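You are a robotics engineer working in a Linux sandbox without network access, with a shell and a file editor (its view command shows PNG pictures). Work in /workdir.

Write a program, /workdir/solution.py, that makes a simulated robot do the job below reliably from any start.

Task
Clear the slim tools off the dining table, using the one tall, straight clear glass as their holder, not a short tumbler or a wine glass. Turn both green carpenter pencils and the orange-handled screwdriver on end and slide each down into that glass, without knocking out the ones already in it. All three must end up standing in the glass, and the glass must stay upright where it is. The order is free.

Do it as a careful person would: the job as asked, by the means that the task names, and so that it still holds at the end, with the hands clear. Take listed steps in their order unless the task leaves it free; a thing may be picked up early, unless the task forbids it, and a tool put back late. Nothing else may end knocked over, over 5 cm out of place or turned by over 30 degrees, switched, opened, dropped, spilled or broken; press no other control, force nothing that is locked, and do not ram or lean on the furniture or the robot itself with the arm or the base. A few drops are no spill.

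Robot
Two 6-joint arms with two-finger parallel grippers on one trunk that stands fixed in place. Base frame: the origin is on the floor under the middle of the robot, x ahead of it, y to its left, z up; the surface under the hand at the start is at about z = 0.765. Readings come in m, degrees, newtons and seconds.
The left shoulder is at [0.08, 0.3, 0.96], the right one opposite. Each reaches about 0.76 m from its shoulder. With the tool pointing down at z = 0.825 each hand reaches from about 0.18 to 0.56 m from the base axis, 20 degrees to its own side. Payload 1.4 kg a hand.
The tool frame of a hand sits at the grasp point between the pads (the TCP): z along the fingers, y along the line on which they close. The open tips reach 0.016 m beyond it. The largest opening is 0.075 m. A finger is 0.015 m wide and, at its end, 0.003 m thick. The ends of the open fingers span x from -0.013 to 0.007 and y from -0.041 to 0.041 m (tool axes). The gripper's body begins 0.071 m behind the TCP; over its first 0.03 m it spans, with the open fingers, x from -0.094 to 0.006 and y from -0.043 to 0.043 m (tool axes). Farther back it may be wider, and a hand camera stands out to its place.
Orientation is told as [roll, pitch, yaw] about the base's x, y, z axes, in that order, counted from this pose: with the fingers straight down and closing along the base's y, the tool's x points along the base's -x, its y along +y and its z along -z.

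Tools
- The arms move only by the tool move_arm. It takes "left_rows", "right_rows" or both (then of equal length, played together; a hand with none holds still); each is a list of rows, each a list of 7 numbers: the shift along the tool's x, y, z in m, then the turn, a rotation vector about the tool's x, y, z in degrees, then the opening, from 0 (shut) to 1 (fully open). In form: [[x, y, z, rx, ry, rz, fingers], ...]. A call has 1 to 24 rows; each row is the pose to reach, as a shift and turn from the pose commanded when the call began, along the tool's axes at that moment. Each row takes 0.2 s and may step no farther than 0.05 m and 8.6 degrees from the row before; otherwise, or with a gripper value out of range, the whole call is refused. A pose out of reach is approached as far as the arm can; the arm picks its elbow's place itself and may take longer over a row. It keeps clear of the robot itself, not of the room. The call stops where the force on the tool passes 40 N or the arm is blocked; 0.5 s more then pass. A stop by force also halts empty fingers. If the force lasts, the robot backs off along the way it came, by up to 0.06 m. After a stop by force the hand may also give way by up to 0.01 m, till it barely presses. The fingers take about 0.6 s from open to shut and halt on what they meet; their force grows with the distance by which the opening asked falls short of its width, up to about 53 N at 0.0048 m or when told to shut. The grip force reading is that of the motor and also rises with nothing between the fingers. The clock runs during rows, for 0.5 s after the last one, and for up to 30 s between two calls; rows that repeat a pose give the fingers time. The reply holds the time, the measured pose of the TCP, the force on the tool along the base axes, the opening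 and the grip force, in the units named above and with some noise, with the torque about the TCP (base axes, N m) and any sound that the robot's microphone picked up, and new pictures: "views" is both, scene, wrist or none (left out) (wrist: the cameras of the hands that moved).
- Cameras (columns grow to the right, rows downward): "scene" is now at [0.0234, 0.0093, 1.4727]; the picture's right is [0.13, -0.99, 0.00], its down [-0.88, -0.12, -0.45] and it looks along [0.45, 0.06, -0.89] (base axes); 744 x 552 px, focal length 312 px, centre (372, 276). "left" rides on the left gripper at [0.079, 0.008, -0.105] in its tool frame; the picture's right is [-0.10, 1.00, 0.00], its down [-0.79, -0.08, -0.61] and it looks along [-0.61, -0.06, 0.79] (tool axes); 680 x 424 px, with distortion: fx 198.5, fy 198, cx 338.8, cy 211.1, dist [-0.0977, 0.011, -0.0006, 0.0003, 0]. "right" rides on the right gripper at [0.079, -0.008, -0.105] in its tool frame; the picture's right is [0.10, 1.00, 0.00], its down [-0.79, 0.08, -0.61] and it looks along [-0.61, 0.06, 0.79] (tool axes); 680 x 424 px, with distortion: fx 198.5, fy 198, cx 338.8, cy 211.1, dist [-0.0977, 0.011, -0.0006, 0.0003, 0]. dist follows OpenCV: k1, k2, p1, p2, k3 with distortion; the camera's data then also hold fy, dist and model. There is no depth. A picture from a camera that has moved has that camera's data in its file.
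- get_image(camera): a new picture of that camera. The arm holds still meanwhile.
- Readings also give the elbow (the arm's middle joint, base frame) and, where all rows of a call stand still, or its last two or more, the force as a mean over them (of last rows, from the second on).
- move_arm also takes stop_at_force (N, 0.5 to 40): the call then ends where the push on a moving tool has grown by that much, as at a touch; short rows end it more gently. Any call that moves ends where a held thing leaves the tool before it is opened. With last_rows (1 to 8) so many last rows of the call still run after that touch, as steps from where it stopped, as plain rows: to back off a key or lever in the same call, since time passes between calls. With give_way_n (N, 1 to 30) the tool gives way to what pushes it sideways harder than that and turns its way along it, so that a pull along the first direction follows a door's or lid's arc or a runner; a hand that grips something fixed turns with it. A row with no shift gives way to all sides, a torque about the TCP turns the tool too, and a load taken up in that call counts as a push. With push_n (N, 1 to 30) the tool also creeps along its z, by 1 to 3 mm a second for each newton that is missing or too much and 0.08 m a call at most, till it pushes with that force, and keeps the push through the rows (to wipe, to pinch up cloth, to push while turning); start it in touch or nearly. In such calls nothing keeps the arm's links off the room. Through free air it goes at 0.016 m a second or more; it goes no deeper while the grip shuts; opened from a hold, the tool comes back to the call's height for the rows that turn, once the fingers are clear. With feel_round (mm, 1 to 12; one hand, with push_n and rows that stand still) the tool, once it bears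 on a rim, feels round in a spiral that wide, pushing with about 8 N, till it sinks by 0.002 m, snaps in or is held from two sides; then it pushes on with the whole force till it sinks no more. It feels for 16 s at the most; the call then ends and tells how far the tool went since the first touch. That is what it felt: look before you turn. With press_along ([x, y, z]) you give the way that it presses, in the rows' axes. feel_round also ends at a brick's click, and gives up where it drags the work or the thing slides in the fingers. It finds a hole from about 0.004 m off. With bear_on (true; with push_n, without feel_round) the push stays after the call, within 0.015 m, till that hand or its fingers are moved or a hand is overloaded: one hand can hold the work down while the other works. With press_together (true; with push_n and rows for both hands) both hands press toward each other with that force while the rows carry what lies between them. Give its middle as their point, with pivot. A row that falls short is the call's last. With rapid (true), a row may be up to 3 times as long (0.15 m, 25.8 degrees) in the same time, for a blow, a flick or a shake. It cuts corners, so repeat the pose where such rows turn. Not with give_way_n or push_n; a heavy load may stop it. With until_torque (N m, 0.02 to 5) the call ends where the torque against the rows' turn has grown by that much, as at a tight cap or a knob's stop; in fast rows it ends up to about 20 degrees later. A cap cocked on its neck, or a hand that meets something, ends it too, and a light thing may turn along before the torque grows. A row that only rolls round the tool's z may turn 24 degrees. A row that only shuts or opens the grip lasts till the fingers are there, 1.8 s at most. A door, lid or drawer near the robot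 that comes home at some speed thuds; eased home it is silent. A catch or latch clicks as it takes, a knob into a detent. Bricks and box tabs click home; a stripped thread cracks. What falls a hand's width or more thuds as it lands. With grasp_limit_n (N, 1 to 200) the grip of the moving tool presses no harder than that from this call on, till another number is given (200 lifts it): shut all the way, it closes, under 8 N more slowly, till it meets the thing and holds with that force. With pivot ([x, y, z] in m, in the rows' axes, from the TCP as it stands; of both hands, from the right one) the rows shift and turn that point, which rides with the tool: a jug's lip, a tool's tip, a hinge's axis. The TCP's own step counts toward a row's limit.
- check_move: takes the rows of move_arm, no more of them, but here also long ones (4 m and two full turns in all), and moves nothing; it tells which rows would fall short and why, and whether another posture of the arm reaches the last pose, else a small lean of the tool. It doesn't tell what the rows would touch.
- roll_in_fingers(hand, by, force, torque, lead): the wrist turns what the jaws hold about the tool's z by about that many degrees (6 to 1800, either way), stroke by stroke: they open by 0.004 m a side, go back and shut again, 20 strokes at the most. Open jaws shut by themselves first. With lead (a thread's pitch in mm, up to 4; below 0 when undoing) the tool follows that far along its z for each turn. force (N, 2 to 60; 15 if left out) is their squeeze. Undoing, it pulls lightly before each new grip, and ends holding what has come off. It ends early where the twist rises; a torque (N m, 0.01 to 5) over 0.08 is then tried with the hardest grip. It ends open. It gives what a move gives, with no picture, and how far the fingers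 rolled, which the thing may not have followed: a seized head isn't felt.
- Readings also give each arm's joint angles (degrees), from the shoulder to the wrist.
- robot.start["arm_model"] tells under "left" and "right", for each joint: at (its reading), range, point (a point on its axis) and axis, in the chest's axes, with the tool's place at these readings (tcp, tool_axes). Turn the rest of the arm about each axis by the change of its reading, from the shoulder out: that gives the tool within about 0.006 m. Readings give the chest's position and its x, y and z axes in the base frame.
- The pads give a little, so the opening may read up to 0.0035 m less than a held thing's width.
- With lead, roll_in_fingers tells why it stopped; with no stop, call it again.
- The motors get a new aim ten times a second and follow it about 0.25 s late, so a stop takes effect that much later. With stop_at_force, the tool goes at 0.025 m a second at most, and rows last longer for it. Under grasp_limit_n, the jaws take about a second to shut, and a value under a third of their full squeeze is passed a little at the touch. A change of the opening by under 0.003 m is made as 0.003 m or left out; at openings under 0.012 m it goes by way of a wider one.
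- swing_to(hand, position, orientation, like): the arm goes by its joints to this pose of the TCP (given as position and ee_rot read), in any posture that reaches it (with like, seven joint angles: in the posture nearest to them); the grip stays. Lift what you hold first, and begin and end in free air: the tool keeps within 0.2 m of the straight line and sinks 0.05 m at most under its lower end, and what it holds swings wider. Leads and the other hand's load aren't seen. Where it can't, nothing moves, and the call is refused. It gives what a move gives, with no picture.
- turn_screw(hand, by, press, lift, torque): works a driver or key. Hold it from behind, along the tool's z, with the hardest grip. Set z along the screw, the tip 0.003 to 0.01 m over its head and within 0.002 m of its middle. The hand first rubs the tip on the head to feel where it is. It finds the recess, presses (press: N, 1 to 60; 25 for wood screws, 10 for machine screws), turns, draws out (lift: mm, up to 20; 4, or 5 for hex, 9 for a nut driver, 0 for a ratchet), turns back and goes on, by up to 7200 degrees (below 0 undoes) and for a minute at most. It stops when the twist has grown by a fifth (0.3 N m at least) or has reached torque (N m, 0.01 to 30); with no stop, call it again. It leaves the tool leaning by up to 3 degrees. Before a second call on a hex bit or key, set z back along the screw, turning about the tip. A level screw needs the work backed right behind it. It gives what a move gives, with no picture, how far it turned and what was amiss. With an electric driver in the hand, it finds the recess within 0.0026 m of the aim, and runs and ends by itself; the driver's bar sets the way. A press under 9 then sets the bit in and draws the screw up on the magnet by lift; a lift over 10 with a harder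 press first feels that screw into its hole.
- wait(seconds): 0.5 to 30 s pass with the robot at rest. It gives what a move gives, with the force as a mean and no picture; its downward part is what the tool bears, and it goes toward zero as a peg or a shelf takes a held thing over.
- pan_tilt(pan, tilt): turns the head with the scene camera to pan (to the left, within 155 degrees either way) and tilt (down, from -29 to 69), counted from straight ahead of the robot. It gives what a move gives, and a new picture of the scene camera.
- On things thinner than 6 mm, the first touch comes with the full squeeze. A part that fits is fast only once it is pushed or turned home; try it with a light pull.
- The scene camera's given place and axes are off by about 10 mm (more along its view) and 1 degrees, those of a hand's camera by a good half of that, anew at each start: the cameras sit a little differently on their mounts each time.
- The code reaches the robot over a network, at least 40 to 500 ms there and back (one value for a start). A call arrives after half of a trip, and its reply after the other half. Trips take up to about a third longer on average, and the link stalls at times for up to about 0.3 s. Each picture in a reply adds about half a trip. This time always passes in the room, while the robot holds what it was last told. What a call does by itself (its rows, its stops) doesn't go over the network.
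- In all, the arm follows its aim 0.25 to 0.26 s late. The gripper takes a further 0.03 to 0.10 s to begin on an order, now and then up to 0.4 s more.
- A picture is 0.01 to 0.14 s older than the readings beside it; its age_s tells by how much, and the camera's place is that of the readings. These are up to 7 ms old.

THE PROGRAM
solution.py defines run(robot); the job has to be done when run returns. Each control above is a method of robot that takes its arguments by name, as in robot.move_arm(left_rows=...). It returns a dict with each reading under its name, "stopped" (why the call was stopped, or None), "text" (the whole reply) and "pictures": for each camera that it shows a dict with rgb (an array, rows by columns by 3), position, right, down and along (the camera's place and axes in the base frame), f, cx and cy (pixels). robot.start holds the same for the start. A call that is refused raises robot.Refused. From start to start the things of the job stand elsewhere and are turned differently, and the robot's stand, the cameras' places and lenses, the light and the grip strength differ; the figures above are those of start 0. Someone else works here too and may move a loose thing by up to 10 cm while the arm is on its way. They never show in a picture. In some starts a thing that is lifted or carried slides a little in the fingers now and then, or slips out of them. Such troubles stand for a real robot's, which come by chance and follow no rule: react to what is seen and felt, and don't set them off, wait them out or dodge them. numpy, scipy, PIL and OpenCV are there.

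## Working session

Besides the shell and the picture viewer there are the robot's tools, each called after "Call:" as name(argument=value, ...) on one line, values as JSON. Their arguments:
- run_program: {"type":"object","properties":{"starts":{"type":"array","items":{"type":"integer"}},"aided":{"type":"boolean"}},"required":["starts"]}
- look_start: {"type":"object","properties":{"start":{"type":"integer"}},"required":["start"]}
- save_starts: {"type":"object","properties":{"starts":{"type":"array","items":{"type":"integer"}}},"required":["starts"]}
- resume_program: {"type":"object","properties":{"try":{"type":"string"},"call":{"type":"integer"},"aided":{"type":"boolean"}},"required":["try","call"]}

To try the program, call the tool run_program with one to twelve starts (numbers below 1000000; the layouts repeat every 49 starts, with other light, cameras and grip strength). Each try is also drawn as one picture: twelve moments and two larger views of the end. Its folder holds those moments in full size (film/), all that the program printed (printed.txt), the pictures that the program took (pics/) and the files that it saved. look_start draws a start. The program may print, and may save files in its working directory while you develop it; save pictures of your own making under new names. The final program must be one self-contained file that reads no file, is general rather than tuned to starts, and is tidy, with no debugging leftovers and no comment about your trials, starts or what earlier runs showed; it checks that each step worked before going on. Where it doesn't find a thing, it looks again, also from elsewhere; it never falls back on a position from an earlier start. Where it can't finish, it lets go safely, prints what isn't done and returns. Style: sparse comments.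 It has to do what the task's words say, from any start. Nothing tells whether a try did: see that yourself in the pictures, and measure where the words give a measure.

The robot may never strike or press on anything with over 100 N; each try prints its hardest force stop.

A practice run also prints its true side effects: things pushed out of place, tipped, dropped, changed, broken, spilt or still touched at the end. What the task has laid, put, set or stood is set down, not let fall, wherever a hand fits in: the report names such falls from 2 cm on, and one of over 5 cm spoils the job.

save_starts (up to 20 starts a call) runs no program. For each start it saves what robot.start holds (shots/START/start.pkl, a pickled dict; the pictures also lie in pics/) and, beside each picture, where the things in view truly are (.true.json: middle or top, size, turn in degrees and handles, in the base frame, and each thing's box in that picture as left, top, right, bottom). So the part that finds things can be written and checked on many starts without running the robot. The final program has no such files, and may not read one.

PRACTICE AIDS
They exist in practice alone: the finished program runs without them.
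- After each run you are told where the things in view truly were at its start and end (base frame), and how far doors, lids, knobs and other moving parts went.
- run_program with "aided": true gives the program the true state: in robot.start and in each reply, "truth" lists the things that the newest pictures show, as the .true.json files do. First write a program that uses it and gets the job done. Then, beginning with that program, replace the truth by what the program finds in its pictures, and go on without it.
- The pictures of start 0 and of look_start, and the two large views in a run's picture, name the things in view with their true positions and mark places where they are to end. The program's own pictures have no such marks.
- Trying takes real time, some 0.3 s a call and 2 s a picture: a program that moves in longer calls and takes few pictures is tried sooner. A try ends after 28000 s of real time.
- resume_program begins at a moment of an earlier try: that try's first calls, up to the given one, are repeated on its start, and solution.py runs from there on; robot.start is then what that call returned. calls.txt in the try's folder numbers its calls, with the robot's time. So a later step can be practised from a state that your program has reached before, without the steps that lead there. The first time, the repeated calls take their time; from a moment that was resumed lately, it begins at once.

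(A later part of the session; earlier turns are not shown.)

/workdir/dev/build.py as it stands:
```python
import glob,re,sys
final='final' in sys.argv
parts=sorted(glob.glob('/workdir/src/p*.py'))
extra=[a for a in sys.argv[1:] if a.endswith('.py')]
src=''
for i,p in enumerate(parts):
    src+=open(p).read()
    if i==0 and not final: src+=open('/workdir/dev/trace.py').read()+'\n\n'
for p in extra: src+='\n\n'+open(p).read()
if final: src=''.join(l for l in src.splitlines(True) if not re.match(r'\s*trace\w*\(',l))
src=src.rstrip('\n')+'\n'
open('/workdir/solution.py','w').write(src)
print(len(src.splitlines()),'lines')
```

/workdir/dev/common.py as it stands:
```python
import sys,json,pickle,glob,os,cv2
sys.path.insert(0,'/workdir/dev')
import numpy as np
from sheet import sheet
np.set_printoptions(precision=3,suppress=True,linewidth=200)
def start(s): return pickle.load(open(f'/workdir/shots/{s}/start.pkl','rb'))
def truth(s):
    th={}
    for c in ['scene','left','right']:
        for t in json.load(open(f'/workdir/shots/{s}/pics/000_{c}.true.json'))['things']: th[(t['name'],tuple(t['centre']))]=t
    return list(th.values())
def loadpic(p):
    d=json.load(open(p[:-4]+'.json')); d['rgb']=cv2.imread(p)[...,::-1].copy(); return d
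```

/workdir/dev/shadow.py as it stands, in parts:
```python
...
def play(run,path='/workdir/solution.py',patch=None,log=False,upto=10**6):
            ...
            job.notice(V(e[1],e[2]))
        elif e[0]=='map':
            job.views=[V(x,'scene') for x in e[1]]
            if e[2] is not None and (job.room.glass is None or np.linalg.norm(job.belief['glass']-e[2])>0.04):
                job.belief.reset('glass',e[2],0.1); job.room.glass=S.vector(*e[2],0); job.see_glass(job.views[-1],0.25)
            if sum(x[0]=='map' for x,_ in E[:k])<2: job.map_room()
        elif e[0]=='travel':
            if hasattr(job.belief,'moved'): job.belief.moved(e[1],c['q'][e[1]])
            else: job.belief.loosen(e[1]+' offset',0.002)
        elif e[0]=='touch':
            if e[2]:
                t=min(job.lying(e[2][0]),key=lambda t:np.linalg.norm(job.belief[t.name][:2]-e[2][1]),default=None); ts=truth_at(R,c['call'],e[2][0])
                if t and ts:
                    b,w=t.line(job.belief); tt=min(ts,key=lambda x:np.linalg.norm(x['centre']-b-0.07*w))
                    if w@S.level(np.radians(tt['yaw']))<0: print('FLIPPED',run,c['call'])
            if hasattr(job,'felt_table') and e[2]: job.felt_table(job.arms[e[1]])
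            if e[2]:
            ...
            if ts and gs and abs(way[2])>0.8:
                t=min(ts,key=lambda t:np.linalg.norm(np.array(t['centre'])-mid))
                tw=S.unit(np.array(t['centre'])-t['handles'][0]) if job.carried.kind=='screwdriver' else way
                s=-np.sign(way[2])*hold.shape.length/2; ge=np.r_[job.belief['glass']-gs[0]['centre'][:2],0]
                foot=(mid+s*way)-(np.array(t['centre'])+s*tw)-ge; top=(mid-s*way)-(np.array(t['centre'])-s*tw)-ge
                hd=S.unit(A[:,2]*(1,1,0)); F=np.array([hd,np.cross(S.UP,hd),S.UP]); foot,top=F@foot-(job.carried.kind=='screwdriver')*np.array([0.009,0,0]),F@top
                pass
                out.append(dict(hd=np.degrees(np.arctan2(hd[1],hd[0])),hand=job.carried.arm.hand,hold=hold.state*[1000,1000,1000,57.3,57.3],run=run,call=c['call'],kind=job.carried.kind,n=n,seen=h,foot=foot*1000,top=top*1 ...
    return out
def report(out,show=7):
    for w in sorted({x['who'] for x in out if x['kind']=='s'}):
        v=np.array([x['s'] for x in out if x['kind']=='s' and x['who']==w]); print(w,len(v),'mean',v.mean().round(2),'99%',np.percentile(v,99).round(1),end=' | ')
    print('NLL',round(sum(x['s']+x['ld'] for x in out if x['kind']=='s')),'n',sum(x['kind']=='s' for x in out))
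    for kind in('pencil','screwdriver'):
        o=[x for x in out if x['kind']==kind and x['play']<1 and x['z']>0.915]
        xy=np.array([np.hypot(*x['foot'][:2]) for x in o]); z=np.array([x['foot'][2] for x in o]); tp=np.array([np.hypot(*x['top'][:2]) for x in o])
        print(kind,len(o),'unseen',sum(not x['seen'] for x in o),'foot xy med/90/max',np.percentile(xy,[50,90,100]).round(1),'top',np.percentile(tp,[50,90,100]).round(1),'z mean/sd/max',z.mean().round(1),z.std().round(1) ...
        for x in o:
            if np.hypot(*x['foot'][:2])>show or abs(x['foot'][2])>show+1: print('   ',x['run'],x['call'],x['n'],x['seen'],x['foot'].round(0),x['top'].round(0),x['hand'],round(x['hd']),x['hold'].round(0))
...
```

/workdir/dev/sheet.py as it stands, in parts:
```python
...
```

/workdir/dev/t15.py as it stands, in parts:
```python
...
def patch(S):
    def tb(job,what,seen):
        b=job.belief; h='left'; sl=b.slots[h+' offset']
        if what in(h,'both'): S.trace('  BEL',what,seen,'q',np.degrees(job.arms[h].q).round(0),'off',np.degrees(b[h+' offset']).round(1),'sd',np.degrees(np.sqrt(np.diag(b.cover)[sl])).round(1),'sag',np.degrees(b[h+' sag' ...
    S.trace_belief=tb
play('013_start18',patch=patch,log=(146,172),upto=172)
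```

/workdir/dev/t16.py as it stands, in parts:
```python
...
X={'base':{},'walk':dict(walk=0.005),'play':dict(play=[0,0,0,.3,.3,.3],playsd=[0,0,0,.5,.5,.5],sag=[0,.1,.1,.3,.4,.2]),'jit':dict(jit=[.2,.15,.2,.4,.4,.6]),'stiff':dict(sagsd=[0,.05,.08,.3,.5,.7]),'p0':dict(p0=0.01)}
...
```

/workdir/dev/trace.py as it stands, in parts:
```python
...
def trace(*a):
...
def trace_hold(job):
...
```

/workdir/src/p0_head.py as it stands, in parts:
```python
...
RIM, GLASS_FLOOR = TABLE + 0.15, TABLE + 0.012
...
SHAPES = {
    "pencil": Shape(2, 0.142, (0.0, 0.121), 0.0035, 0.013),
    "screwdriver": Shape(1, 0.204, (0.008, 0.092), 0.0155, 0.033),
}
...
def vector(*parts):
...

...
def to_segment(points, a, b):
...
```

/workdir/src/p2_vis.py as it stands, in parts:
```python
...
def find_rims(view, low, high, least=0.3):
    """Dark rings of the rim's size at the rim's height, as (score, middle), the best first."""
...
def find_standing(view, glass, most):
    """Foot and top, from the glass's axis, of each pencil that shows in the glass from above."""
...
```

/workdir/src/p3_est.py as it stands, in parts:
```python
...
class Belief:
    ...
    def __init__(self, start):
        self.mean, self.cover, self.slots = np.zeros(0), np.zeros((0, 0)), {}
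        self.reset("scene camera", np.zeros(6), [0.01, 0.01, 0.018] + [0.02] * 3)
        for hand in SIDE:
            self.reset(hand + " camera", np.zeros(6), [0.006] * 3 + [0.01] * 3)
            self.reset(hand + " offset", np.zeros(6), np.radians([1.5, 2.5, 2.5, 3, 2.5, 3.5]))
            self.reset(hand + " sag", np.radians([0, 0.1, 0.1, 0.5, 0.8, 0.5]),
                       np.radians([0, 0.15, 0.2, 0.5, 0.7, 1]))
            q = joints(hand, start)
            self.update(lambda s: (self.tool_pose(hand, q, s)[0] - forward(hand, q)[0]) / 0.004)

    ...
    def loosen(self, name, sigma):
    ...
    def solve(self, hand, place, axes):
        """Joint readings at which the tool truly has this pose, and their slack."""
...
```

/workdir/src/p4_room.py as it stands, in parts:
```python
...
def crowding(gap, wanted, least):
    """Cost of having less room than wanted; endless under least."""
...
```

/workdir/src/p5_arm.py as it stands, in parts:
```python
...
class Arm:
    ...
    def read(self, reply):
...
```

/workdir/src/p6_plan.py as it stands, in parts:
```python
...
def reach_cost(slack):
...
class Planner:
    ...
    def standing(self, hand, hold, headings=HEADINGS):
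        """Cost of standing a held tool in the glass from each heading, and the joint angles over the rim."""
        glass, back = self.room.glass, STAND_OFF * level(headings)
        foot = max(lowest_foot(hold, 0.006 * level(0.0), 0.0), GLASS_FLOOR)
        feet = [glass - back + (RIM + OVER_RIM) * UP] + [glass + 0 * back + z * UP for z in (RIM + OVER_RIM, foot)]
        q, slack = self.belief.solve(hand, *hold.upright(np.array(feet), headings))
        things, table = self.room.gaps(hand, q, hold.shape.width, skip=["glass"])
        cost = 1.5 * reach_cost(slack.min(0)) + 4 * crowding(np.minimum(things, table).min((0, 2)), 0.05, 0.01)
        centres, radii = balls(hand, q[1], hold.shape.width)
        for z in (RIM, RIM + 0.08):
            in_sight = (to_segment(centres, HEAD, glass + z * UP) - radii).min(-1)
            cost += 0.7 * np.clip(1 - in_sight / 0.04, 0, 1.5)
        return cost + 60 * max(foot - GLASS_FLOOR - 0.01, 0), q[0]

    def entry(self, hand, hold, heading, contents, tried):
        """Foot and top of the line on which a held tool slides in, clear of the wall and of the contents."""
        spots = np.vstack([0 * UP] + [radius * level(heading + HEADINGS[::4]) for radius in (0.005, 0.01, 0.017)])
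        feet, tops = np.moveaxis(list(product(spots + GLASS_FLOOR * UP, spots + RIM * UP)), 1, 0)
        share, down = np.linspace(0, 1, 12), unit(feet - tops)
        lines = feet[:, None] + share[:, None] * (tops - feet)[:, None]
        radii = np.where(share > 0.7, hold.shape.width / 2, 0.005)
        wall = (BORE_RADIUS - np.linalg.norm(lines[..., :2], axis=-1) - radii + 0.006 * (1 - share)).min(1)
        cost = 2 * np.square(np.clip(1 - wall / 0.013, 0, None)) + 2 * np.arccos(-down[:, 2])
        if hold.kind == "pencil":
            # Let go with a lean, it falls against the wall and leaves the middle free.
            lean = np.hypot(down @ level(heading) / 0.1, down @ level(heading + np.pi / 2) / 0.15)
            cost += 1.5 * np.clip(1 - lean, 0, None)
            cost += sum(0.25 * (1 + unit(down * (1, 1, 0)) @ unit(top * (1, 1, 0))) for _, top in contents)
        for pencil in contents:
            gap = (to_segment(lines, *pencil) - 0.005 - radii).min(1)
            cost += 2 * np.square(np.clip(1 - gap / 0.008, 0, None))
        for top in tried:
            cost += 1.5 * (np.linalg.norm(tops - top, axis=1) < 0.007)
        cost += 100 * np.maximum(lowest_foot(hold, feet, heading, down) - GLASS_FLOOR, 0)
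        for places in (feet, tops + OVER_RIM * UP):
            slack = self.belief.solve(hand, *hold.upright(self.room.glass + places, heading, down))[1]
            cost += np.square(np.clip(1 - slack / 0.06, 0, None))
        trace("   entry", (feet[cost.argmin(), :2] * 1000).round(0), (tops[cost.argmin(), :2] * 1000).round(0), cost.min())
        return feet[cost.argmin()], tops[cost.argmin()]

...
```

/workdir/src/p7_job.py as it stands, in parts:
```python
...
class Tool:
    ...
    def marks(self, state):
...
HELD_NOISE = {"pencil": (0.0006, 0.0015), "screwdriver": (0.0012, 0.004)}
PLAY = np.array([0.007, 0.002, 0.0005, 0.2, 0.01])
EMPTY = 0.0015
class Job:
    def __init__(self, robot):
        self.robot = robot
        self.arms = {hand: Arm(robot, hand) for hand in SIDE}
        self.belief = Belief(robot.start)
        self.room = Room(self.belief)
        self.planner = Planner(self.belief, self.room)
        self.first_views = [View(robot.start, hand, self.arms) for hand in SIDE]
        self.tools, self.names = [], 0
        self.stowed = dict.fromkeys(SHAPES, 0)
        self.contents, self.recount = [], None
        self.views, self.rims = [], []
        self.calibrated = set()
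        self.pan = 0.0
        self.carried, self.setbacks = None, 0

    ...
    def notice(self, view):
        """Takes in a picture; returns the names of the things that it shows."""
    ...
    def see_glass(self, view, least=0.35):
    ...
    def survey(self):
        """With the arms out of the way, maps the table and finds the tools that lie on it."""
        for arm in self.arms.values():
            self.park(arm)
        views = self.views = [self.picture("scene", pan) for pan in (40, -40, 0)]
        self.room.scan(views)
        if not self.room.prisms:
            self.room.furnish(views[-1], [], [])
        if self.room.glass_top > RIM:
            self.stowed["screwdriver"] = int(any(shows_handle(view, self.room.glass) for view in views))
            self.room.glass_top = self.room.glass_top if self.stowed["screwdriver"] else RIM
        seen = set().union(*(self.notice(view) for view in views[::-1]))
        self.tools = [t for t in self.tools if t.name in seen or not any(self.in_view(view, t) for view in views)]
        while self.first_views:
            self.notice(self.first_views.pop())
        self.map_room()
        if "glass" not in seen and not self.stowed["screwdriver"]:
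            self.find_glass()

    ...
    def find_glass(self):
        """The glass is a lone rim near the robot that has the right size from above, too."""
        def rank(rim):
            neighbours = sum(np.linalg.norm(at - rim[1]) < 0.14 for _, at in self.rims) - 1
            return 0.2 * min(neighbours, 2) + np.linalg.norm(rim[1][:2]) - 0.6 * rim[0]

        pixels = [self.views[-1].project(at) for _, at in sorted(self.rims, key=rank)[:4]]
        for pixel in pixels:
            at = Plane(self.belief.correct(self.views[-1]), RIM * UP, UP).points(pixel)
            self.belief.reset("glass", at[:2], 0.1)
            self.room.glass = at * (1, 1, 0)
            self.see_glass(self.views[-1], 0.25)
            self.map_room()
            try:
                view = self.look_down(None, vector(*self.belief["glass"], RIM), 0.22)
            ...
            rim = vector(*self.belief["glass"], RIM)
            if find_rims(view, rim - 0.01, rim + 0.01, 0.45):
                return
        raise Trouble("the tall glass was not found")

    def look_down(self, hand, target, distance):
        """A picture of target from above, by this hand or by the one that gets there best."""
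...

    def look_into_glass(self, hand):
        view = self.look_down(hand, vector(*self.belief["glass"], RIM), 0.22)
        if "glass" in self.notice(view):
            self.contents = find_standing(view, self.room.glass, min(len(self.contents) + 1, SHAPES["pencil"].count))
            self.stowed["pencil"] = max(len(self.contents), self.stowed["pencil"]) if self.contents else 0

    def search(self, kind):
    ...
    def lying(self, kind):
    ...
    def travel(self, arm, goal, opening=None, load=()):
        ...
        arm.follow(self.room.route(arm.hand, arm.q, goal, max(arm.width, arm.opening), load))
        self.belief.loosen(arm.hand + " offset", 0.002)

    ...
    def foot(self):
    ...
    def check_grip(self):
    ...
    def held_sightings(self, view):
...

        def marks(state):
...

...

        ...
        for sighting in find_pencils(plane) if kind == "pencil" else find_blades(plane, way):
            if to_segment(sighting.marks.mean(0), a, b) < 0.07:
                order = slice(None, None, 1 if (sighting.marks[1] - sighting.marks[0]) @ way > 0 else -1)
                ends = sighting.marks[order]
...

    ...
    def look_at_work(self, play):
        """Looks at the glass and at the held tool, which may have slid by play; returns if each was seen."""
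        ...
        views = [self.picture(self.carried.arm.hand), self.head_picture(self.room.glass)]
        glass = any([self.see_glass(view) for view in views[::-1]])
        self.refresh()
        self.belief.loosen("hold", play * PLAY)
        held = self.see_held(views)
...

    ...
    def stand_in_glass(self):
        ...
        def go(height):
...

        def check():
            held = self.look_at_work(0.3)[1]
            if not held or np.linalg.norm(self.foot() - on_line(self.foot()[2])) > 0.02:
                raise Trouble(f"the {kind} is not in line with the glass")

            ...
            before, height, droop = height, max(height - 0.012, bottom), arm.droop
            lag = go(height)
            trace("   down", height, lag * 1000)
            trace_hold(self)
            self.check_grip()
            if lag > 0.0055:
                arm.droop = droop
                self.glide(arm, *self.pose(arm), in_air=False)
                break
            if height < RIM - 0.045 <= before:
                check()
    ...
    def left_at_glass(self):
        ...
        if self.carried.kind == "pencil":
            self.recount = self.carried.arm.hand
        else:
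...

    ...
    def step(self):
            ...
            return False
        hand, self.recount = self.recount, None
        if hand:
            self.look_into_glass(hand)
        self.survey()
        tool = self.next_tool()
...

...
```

```bash
cd /workdir && python3 - <<'E'
p='dev/shadow.py'; s=open(p).read()
s=s.replace("    return out\ndef report","    b=job.belief\n    for h in S.SIDE: out.append(dict(kind='end',**{k:(b[h+' '+k].copy(),b.cover[b.slots[h+' '+k],b.slots[h+' '+k]].copy()) for k in('sag','offset','camera')}))\n    return out\ndef report")
open(p,'w').write(s)
E
cat > dev/x16.py <<'E'
X['wide']=dict(sag=[0]*6,sagsd=[1e-3,.2,.3,.8,1,1.5])
X['none']=dict(sag=[0]*6,sagsd=[0]*6)
X['tight']=dict(sagsd=[0,.02,.04,.15,.25,.3])
_rep=report
def report(out,show):
    _rep(out,show)
    E=[x for x in out if x['kind']=='end']
    print('offset rms',np.degrees(np.sqrt(np.mean([x['offset'][0]**2+np.diag(x['offset'][1]) for x in E],0))).round(2),'mean',np.degrees(np.mean([x['offset'][0] for x in E],0)).round(2),'cam rms',(1000*np.sqrt(np.mean([x['camera'][0]**2+np.diag(x['camera'][1]) for x in E],0))).round(1),'mean',(1000*np.mean([x['camera'][0] for x in E],0)).round(1))
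    if name=='wide':
        P0=np.diag(1/np.radians(P['sagsd'])**2); I=sum(np.linalg.inv(x['sag'][1])-P0 for x in E)+P0; v=sum(np.linalg.inv(x['sag'][1])@x['sag'][0] for x in E)
        print('pooled sag',np.degrees(np.linalg.solve(I,v)).round(3),'+-',np.degrees(np.sqrt(np.diag(np.linalg.inv(I)))).round(3))
        print('scatter',np.degrees(np.std([x['sag'][0] for x in E],0)).round(2),'own sd',np.degrees(np.mean([np.sqrt(np.diag(x['sag'][1])) for x in E],0)).round(2))
E
export OMP_NUM_THREADS=1 OPENBLAS_NUM_THREADS=1; python3 dev/t16.py wide none tight > /tmp/t16.out 2>&1; cut -c1-220 /tmp/t16.out
```

```text
== wide {'sag': [0, 0, 0, 0, 0, 0], 'sagsd': [0.001, 0.2, 0.3, 0.8, 1, 1.5]}
match 546 mean 2.36 99% 18.9 | see_fingers 214 mean 1.04 99% 5.9 | see_glass 411 mean 0.99 99% 8.5 | take 459 mean 0.68 99% 5.9 | NLL 5444 n 1630
pencil 26 unseen 0 foot xy med/90/max [1.6 2.6 3.8] top [1.6 2.6 3.8] z mean/sd/max -2.1 3.1 7.4
screwdriver 17 unseen 0 foot xy med/90/max [3.8 8.2 9.4] top [ 3.6 14.6 17.4] z mean/sd/max 6.1 12.0 30.0
    013_start18 172 1 True [-5.  0. 28.] [ 5. 13. 28.] left -67 [59. 17. -2. -0. -4.]
    013_start18 179 3 True [-3.  1. 26.] [ 6. 12. 27.] left -67 [59. 17. -1. -0. -5.]
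    013_start18 187 4 True [-1. -1. 30.] [ 8. 13. 31.] left -67 [59. 18. -1.  1. -5.]
    013_start18 197 6 True [ 0. -4. 26.] [13. 12. 27.] left -66 [59. 21. -1. -1. -5.]
offset rms [1.03 1.9  1.78 2.29 1.31 2.1 ] mean [ 0.61 -0.63  0.15 -0.35 -0.3  -0.12] cam rms [ 4.7  3.8  6.1  8.1 11.6  8.2] mean [ 1.2 -0.3  1.6 -3.2 -1.6 -0.4]
pooled sag [ 0.     0.09  -0.004  0.702  0.922 -1.004] +- [1.000e-03 1.200e-02 3.300e-02 7.200e-02 1.400e-01 1.191e+00]
scatter [0.   0.1  0.13 0.54 0.89 0.29] own sd [0.   0.07 0.16 0.37 0.58 1.48]
== none {'sag': [0, 0, 0, 0, 0, 0], 'sagsd': [0, 0, 0, 0, 0, 0]}
match 544 mean 2.58 99% 18.8 | see_fingers 214 mean 1.09 99% 5.5 | see_glass 411 mean 1.22 99% 11.9 | take 450 mean 0.61 99% 5.3 | NLL 5497 n 1619
pencil 26 unseen 0 foot xy med/90/max [1.8 2.7 4. ] top [1.8 2.7 4. ] z mean/sd/max -1.5 3.4 6.5
screwdriver 16 unseen 0 foot xy med/90/max [ 4.1 10.  18.1] top [ 4.3 14.  17.7] z mean/sd/max -2.0 4.8 10.0
    013_start14 211 1 True [-18.  -1.   1.] [3. 2. 2.] left -74 [47. -6. -1. 22. -1.]
offset rms [1.06 1.13 1.41 2.21 1.26 2.09] mean [ 0.64  0.45 -0.31  0.11 -0.22 -0.07] cam rms [ 4.8  3.6  6.2 12.5 11.3  7.9] mean [ 1.3 -0.8  0.8 -7.7 -2.2 -1.3]
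== tight {'sagsd': [0, 0.02, 0.04, 0.15, 0.25, 0.3]}
match 544 mean 2.31 99% 19.4 | see_fingers 214 mean 1.04 99% 5.7 | see_glass 414 mean 1.05 99% 12.9 | take 454 mean 0.62 99% 5.4 | NLL 5287 n 1626
pencil 26 unseen 0 foot xy med/90/max [1.1 2.3 4.1] top [1.1 2.3 4.1] z mean/sd/max -1.8 3.2 6.4
screwdriver 16 unseen 0 foot xy med/90/max [ 4.8  8.9 19. ] top [ 4.  14.5 15. ] z mean/sd/max -2.4 4.0 10.2
    013_start14 211 1 True [-19.  -3.   2.] [ 2. -1.  4.] left -74 [47. -4. -1. 22. -1.]
offset rms [1.04 1.59 1.4  2.26 1.21 1.91] mean [ 0.59 -0.99 -0.24 -0.24 -0.18 -0.02] cam rms [ 4.7  3.5  5.9  8.9 11.2  7.9] mean [ 1.1 -0.2  1.7 -2.5 -1.4 -0.2]
```

```bash
cd /workdir && python3 - <<'E'
p='src/p3_est.py'; s=open(p).read()
s=s.replace("np.radians([1.5, 2.5, 2.5, 3, 2.5, 3.5]))","np.radians([1.4, 2.2, 2.2, 2.8, 2, 2.8]))")
s=s.replace("""np.radians([0, 0.1, 0.1, 0.5, 0.8, 0.5]),
                       np.radians([0, 0.15, 0.2, 0.5, 0.7, 1]))""","""np.radians([0, 0.08, 0.04, 0.65, 0.9, 0.4]),
                       np.radians([0, 0.03, 0.05, 0.25, 0.45, 0.5]))""")
open(p,'w').write(s)

p='src/p7_job.py'; s=open(p).read()
def rep(a,b):
    global s
    assert s.count(a)==1,(s.count(a),a)
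    s=s.replace(a,b)
rep("""            if to_segment(sighting.marks.mean(0), a, b) < 0.07:
""","""            astray = to_segment(sighting.marks.mean(0), a, b) if kind == "pencil" else np.linalg.norm(sighting.marks[0] - a)
            if astray < 0.05:
""")
rep('self.belief.loosen(arm.hand + " offset", 0.002)','self.belief.loosen(arm.hand + " offset", 0.003)')
# glass search
rep("""            if find_rims(view, rim - 0.01, rim + 0.01, 0.45):
                return
""","""            if find_rims(view, rim - 0.015, rim + 0.015, 0.45):
                return
        self.room.glass = None
""")
# counting
rep("""    def look_into_glass(self, hand):
        view = self.look_down(hand, vector(*self.belief["glass"], RIM), 0.22)
        if "glass" in self.notice(view):
            self.contents = find_standing(view, self.room.glass, min(len(self.contents) + 1, SHAPES["pencil"].count))
            self.stowed["pencil"] = max(len(self.contents), self.stowed["pencil"]) if self.contents else 0
""","""    def look_into_glass(self, most):
        view = self.look_down(None, vector(*self.belief["glass"], RIM), 0.22)
        if "glass" in self.notice(view):
            self.contents = find_standing(view, self.room.glass, min(most, SHAPES["pencil"].count))
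            self.stowed["pencil"] = max(len(self.contents), self.stowed["pencil"])
""")
rep("""        hand, self.recount = self.recount, None
        if hand:
            self.look_into_glass(hand)
""","""        most, self.recount = self.recount, 0
        if most:
            self.look_into_glass(most)
""")
rep("self.recount = self.carried.arm.hand",'self.recount = self.stowed["pencil"] + 1')
rep("self.contents, self.recount = [], None","self.contents, self.recount = [], 0")
rep("""        while self.first_views:
""","""        self.stowed["pencil"] = min(self.stowed["pencil"], SHAPES["pencil"].count - len(self.lying("pencil")))
        while self.first_views:
""")
# checks on the way down
rep("""        def check():
            held = self.look_at_work(0.3)[1]
            if not held or np.linalg.norm""","""        def check():
            lost = not self.look_at_work(0.3)[1] and self.foot()[2] > RIM
            if lost or np.linalg.norm""")
rep("""            lag = go(height)
            trace("   down", height, lag * 1000)
            trace_hold(self)
            self.check_grip()
            if lag > 0.0055:
""","""            lag = go(height)
            trace("   down", height, lag * 1000)
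            if lag > 0.0045 and height > GLASS_FLOOR + 0.004:
                lag = go(height)
                trace("   down again", height, lag * 1000)
            trace_hold(self)
            self.check_grip()
            if lag > 0.0045:
""")
open(p,'w').write(s)

p='src/p6_plan.py'; s=open(p).read()
rep("""        cost = 1.5 * reach_cost(slack.min(0)) + 4 * crowding(np.minimum(things, table).min((0, 2)), 0.05, 0.01)
""","""        cost = 1.5 * reach_cost(slack.min(0)) + 6 * crowding(slack.min(0), 0.12, 0.03)
        cost += 4 * crowding(np.minimum(things, table).min((0, 2)), 0.05, 0.01)
""")
rep("cost += np.square(np.clip(1 - slack / 0.06, 0, None))","cost += 2 * np.square(np.clip(1 - slack / 0.1, 0, None))")
open(p,'w').write(s)
E
sed -i "s/else: job.belief.loosen(e\[1\]+' offset',0.002)/else: job.belief.loosen(e[1]+' offset',0.003)/; s/def report(out,show=7)/def report(out,show=10)/" dev/shadow.py
python3 dev/build.py; export OMP_NUM_THREADS=1 OPENBLAS_NUM_THREADS=1; python3 dev/shadow.py 2>&1 | tail -30 | cut -c1-200; cat dev/t10.py
```

```text
1698 lines
match 546 mean 2.22 99% 18.7 | see_fingers 214 mean 1.02 99% 5.9 | see_glass 415 mean 0.98 99% 11.2 | take 461 mean 0.6 99% 5.1 | NLL 5400 n 1636
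pencil 26 unseen 0 foot xy med/90/max [1.4 2.9 4.1] top [1.4 2.9 4.1] z mean/sd/max -1.7 2.9 6.2
screwdriver 16 unseen 1 foot xy med/90/max [ 4.9  7.1 60.9] top [ 4.3 13.  22. ] z mean/sd/max -3.2 5.7 21.1
    013_start18 172 1 False [-60.  11. -21.] [ 19.  11. -22.] left -67 [ 50.   3.   0. -14.  -1.]
import os,sys; os.chdir('/tmp'); sys.path.insert(0,'/workdir'); sys.path.insert(0,'/workdir/dev')
from common import *
import solution as S, time, types
S._T['log']=open(os.devnull,'w')
for s in ([int(a) for a in sys.argv[1:]] or range(40)):
    st=start(s); th=truth(s)
    job=S.Job(types.SimpleNamespace(start=st)); r=job.room
    tall=np.zeros(r.cells.shape[:2],bool)
    for t in th:
        if 'bottle' in t['name']: tall|=r.disc(t['centre'],0.05)
    r.prisms=[(r.distances(tall),1.08)]; r.inland=np.ones(tall.shape); r.free=np.minimum(r.distances(tall),r.cells[...,0]-0.17)
    job.belief.reset('glass',[t for t in th if t['name']=='tall glass'][0]['centre'][:2],0.01); r.glass=np.zeros(3)
    for t in th:
        for k in S.SHAPES:
            if k in t['name']:
                tool=S.Tool(k,f'{k}{len(job.tools)}'); w=S.level(np.radians(t['yaw'])); mid=t['centre']+w*(np.mean(tool.shape.marks)-tool.shape.length/2)
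                job.belief.reset(tool.name,[mid[0],mid[1],np.radians(t['yaw'])],0.01); job.tools.append(tool)
    job.refresh(); out=[]; t0=time.time()
    for tool in sorted(job.tools,key=lambda t:t.kind):
        p=job.planner.plan(tool,*tool.line(job.belief))
        out.append(f"{tool.kind[0]} {p.cost:4.1f} "+(f"{p.hand[0]} {p.grip.at:.3f} {p.grip.side:+d} {p.grip.tilt:3.0f} {p.grip.lean} {p.grip.skew} {'RELAY' if p.target else '     '}" if p.hand else '-'))
    print(s,' | '.join(out),f'{time.time()-t0:.1f}s')
```

```bash
cd /workdir && OMP_NUM_THREADS=1 python3 -c "
import sys; sys.path.insert(0,'dev')
from shadow import *
play('013_start18',log=(169,179),upto=179)" | grep -vE "lying pencil|fingertip|rim" | sed -E 's/np\.(float64|True_|False_)\(?/\1/g; s/float64//g; s/  +/ /g; s/array//g' | cut -c1-150
```

```text
[169 0.0] blade left 0.1381 35 False
[169 0.0] held left [ True False] [[-2.0, -1.0, 4.0], [-11.0, -4.0, 51.0]]
[169 0.0] blade scene 0.0904 55 False
[169 0.0] blade scene 0.0642 65 False
[169 0.0] blade scene 0.3 90 True
[169 0.0] held scene [ True False] [[-3.0, -11.0, 10.0], [-4.0, -16.0, 2.0]]
[169 0.0] fit line [5.2)]
[169 0.0] fit line [20.9)]
[169 0.0] fit marks 0.0
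[169 0.0] hold [ 49.5 2.7 0.1 -14.4 -0.6] mid err [ 1. 23. -16.] true tilt 89 yaw 117.0 mine tilt 68 yaw 112 [0.534, -0.174, 0.84] 0
[169 0.0] look both (True, True) | glass [1. 1.]
[172 0.0] blade left 0.0953 19 False
[172 0.0] blade scene 0.0835 59 False
[172 0.0] blade scene 0.1072 122 True
[172 0.0] blade scene 0.2196 52 True
[172 0.0] held scene [ True True] [[-8.0, -22.0, 19.0], [-18.0, -51.0, 49.0]]
[172 0.0] fit line []
[172 0.0] fit line [19.6)]
[172 0.0] hold [ 49.5 2.7 0.1 -14.4 -0.6] mid err [ 5. 20. -21.] true tilt 98 yaw -49.0 mine tilt 79 yaw 93 [0.534, -0.174, 0.84] 0
[172 0.0] look both (True, False) | glass [1. 1.]
[176 0.0] blade left 0.0756 23 False
[176 0.0] blade scene 0.093 55 True
[176 0.0] blade scene 0.0884 112 True
[176 0.0] blade scene 0.2218 52 False
[176 0.0] held scene [ True False] [[-7.0, -23.0, 18.0], [-16.0, -55.0, 46.0]]
[176 0.0] fit line []
[176 0.0] fit line [8.2)]
[176 0.0] fit marks 0.1
[176 0.0] hold [53.9 7. -0.5 8.5 -1.2] mid err [ 11. -5. -14.] true tilt 94 yaw -35.0 mine tilt 80 yaw -46 [0.534, -0.174, 0.84] 0
[176 0.0] look both (True, True) | glass [1. 2.]
[179 0.0] blade left 0.1414 40 False
[179 0.0] held left [ True False] [[-1.0, -0.0, 0.0], [-16.0, 2.0, 41.0]]
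[179 0.0] blade left 0.1023 47 True
[179 0.0] blade scene 0.1022 55 False
[179 0.0] blade scene 0.0664 70 False
[179 0.0] blade scene 0.2988 80 True
[179 0.0] held scene [ True True] [[-1.0, -2.0, 4.0], [-1.0, -0.0, 6.0]]
[179 0.0] fit line [13.0)]
[179 0.0] fit line [3.0)]
[179 0.0] fit marks 0.2
[179 0.0] fit marks 5.0
[179 0.0] hold [57.1 7.6 -1.3 5.3 -4. ] mid err [ 7. -6. -9.] true tilt 93 yaw -25.0 mine tilt 84 yaw -47 [0.534, -0.174, 0.84] 0
[179 0.0] look both (True, True) | glass [1. 2.]
```

```bash
cd /workdir && python3 - <<'E'
p='src/p7_job.py'; s=open(p).read()
def rep(a,b):
    global s
    assert s.count(a)==1,(s.count(a),a)
    s=s.replace(a,b)
rep("PLAY = np.array([0.007, 0.002, 0.0005, 0.2, 0.01])",'PLAY = {"pencil": (0.007, 0.002, 0.0005, 0.2, 0.015), "screwdriver": (0.007, 0.003, 0.0015, 0.2, 0.06)}')
rep('self.belief.loosen("hold", play * PLAY)','self.belief.loosen("hold", play * np.array(PLAY[self.carried.kind]))')
rep("""        glass = any([self.see_glass(view) for view in views[::-1]])
""","""        views.reverse()
        glass = any([self.see_glass(view) for view in views])
""")
open(p,'w').write(s)
E
python3 dev/build.py; export OMP_NUM_THREADS=1 OPENBLAS_NUM_THREADS=1; sed -i 's/def report(out,show=10)/def report(out,show=8)/' dev/shadow.py; python3 dev/shadow.py 2>&1 | tail -30 | cut -c1-200; python3 dev/t10.py | cut -c1-150
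```

```text
1699 lines
match 546 mean 2.22 99% 18.7 | see_fingers 214 mean 1.02 99% 5.9 | see_glass 415 mean 0.99 99% 11.2 | take 471 mean 0.48 99% 4.1 | NLL 5468 n 1646
pencil 26 unseen 0 foot xy med/90/max [1.4 2.9 4.1] top [1.4 2.9 4.1] z mean/sd/max -1.8 2.9 6.2
screwdriver 16 unseen 0 foot xy med/90/max [4.3 7.3 8.8] top [ 3.9 18.3 18.6] z mean/sd/max -2.7 4.1 11.3
    013_start16 132 1 True [ 3.  8. -7.] [ 0.  1. -7.] left -67 [47. -4. -0.  6.  1.]
    013_start18 172 1 True [  3.  -5. -10.] [ 11.  15. -10.] left -67 [56. 10. -0.  5. -7.]
    013_start18 179 3 True [  1.  -3. -10.] [14. 12. -9.] left -67 [57. 13.  0.  4. -7.]
    013_start18 197 6 True [ -1.  -3. -11.] [ 15.  10. -11.] left -66 [56. 14.  0.  3. -6.]
0 p  3.2 r 0.113 -1  28 0 0       | p  3.2 r 0.113 -1  28 0 0       | s  3.1 l 0.055 -1   0 0 0 RELAY 6.9s
1 p  5.3 r 0.065 +1  20 0 0 RELAY | p  5.4 r 0.065 -1   0 0 0 RELAY | s  2.9 l 0.050 +1  -5 -12 0       7.2s
2 p  3.3 r 0.065 -1 -35 0 0 RELAY | p  inf - | s  2.7 l 0.055 -1   0 0 0 RELAY 10.7s
3 p  2.6 r 0.012 +1   0 0 0       | p  3.7 r 0.113 -1  28 0 0       | s  0.4 l 0.050 +1  25 0 0       0.5s
4 p  1.7 l 0.014 +1  10 0 0       | p  3.1 r 0.065 -1 -20 0 0 RELAY | s  2.9 l 0.055 +1 -20 0 0 RELAY 5.5s
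5 p  1.7 r 0.017 +1  20 0 0       | p  1.5 l 0.018 +1  28 0 0       | s  3.2 l 0.055 -1   0 0 0 RELAY 4.4s
6 p  1.0 r 0.017 +1  20 0 0       | p  0.6 r 0.018 +1  28 0 0       | s  2.0 l 0.050 +1  25 0 0       0.5s
7 p  2.8 r 0.065 -1   0 0 0 RELAY | p  0.5 r 0.018 +1  28 0 0       | s  1.7 r 0.050 +1   5 0 0       2.7s
8 p  0.6 r 0.018 +1  28 0 0       | p  2.7 r 0.065 -1   0 0 0 RELAY | s  4.2 l 0.050 +1   5 -12 0       4.8s
9 p  4.4 r 0.065 +1 -35 0 0 RELAY | p  3.5 r 0.113 -1  28 0 0       | s  1.2 l 0.050 +1   5 0 0       5.1s
10 p  1.8 r 0.014 +1  10 0 0       | p  0.7 r 0.018 +1  28 0 0       | s  3.7 l 0.050 +1   5 12 0       0.9s
11 p  1.9 r 0.017 +1  20 0 0       | p  1.7 r 0.017 +1  20 0 0       | s  3.7 l 0.050 +1   5 12 0       0.8s
12 p  1.9 r 0.017 +1  20 0 0       | p  1.3 r 0.017 +1  20 0 0       | s  0.5 l 0.050 +1  25 0 0       0.9s
13 p  4.5 r 0.065 -1   0 8 0 RELAY | p  1.2 r 0.017 +1  20 0 0       | s  0.7 r 0.050 +1  25 0 0       4.8s
14 p  2.0 r 0.018 +1  28 0 0       | p  2.8 r 0.065 +1   0 0 0 RELAY | s  3.1 l 0.055 -1   0 -12 0 RELAY 11.0s
15 p  2.8 r 0.012 +1   0 0 0       | p  1.8 r 0.014 +1  10 0 0       | s  1.1 l 0.050 +1  25 -12 0       0.8s
16 p  1.3 r 0.017 +1  20 0 0       | p  3.2 r 0.113 -1  28 0 0       | s  2.0 l 0.050 +1   5 0 0       0.8s
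17 p  1.8 l 0.014 +1  10 0 0       | p  0.4 r 0.018 +1  28 0 0       | s  1.0 l 0.050 +1  15 0 0       0.9s
18 p  5.0 r 0.065 +1 -20 0 0 RELAY | p  4.8 r 0.065 -1 -20 0 0 RELAY | s  2.1 l 0.050 +1   5 -12 0       8.5s
19 p  1.2 r 0.018 +1  28 0 0       | p  2.6 r 0.012 +1   0 0 0       | s  2.8 l 0.055 -1   0 0 0 RELAY 7.4s
20 p  2.9 r 0.012 +1   0 0 0       | p  4.5 r 0.113 -1  28 0 0       | s  0.5 l 0.050 +1  25 0 0       0.8s
21 p  3.4 r 0.113 -1  28 0 0       | p  4.4 l 0.113 -1  28 0 0       | s  0.7 l 0.050 +1  15 0 0       0.8s
22 p  4.1 l 0.012 +1   0 0 0       | p  0.6 r 0.018 +1  28 0 0       | s  0.4 l 0.050 +1  25 0 0       0.9s
23 p  3.1 r 0.065 -1 -20 0 0 RELAY | p  2.8 r 0.065 -1   0 0 0 RELAY | s  1.0 l 0.050 +1  15 0 0       8.4s
24 p  0.5 r 0.018 +1  28 0 0       | p  0.6 r 0.018 +1  28 0 0       | s  6.8 l 0.135 +1 -45 0 0 RELAY 6.8s
25 p  2.9 r 0.065 +1   0 0 0 RELAY | p  0.5 r 0.018 +1  28 0 0       | s  3.4 l 0.050 +1  -5 12 0       4.8s
26 p  1.0 r 0.017 +1  20 0 0       | p  3.2 r 0.065 +1 -20 0 0 RELAY | s  2.4 r 0.050 +1  25 0 0       4.8s
27 p  3.7 r 0.017 +1  20 0 0       | p  1.3 r 0.018 +1  28 0 0       | s  3.7 r 0.055 +1 -20 0 0 RELAY 7.2s
28 p  3.3 l 0.065 -1   0 0 0 RELAY | p  5.2 l 0.065 -1   0 -8 0 RELAY | s  1.9 l 0.050 +1  25 0 0       8.5s
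29 p  1.2 r 0.018 +1  28 0 0       | p  1.2 r 0.018 +1  28 0 0       | s  4.0 l 0.055 +1 -35 0 0 RELAY 6.1s
30 p  0.9 r 0.017 +1  20 0 0       | p  3.1 r 0.012 +1   0 0 0       | s  0.6 l 0.050 +1  25 0 0       0.7s
31 p  3.2 l 0.113 -1  28 0 0       | p  1.0 r 0.017 +1  20 0 0       | s  2.7 l 0.055 -1   0 0 0 RELAY 6.8s
32 p  1.8 r 0.014 +1  10 0 0       | p  2.7 r 0.065 -1   0 0 0 RELAY | s  2.1 l 0.050 +1  -5 0 0       4.6s
33 p  3.1 r 0.065 +1 -20 0 0 RELAY | p  3.1 r 0.012 +1   0 0 0       | s  3.0 l 0.055 -1  20 0 0 RELAY 10.9s
34 p  2.2 r 0.014 +1  10 0 0       | p  0.5 r 0.018 +1  28 0 0       | s  1.6 l 0.050 +1   5 0 0       0.7s
35 p  3.3 l 0.113 -1  28 0 0       | p  1.3 r 0.018 +1  28 0 0       | s  0.3 l 0.050 +1  25 0 0       0.5s
36 p  4.7 r 0.065 +1 -20 0 0 RELAY | p  4.7 r 0.065 +1 -20 0 0 RELAY | s  4.0 l 0.055 -1   0 0 0 RELAY 8.5s
37 p  0.8 r 0.018 +1  28 0 0       | p  3.0 r 0.065 -1   0 0 0 RELAY | s  1.3 l 0.050 +1   5 0 0       2.6s
38 p  3.0 r 0.065 +1   0 0 0 RELAY | p  0.4 r 0.018 +1  28 0 0       | s  1.6 l 0.050 +1  15 -12 0       3.0s
39 p  3.2 r 0.065 -1  20 0 0 RELAY | p  2.2 r 0.014 +1  10 0 0       | s  0.7 l 0.050 +1  25 0 0       2.8s
```

```bash
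cd /workdir && python3 - <<'E'
import sys; sys.path.insert(0,'dev')
from common import *
rows=[]
for s in range(40):
    for t in truth(s):
        if 'pencil' in t['name'] or 'screw' in t['name']:
            c=np.array(t['centre']); d=min(np.hypot(c[0]-0.06,c[1]-y) for y in(0.3,-0.3)); rows.append((round(d,3),s,t['name'][:9],t['centre'][:2],t['yaw']))
for r in sorted(rows)[-8:]+sorted(rows)[:4]: print(r)
print([(t['name'],t['centre']) for t in truth(2)][:4])
E
```

```text
(np.float64(0.526), 6, 'cross scr', [0.575, 0.194], -61.0)
(np.float64(0.529), 29, 'cross scr', [0.526, 0.05], 171.0)
(np.float64(0.532), 36, 'carpenter', [0.552, -0.097], 165.0)
(np.float64(0.537), 28, 'carpenter', [0.567, 0.122], 73.0)
(np.float64(0.539), 38, 'cross scr', [0.593, 0.22], 79.0)
(np.float64(0.569), 2, 'carpenter', [0.57, -0.048], 26.0)
(np.float64(0.68), 24, 'cross scr', [0.738, 0.25], 160.0)
(np.float64(0.728), 2, 'carpenter', [0.783, -0.216], -165.0)
(np.float64(0.183), 1, 'carpenter', [0.094, -0.48], 147.0)
(np.float64(0.185), 29, 'carpenter', [0.225, -0.384], 123.0)
(np.float64(0.228), 0, 'carpenter', [0.286, -0.272], -42.0)
(np.float64(0.237), 35, 'carpenter', [0.297, -0.3], 61.0)
[('carpenter pencil', [0.57, -0.048, 0.768]), ('tall glass', [0.481, 0.089, 0.84]), ('carpenter pencil', [0.783, -0.216, 0.768]), ('cross screwdriver', [0.476, 0.279, 0.78])]
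```

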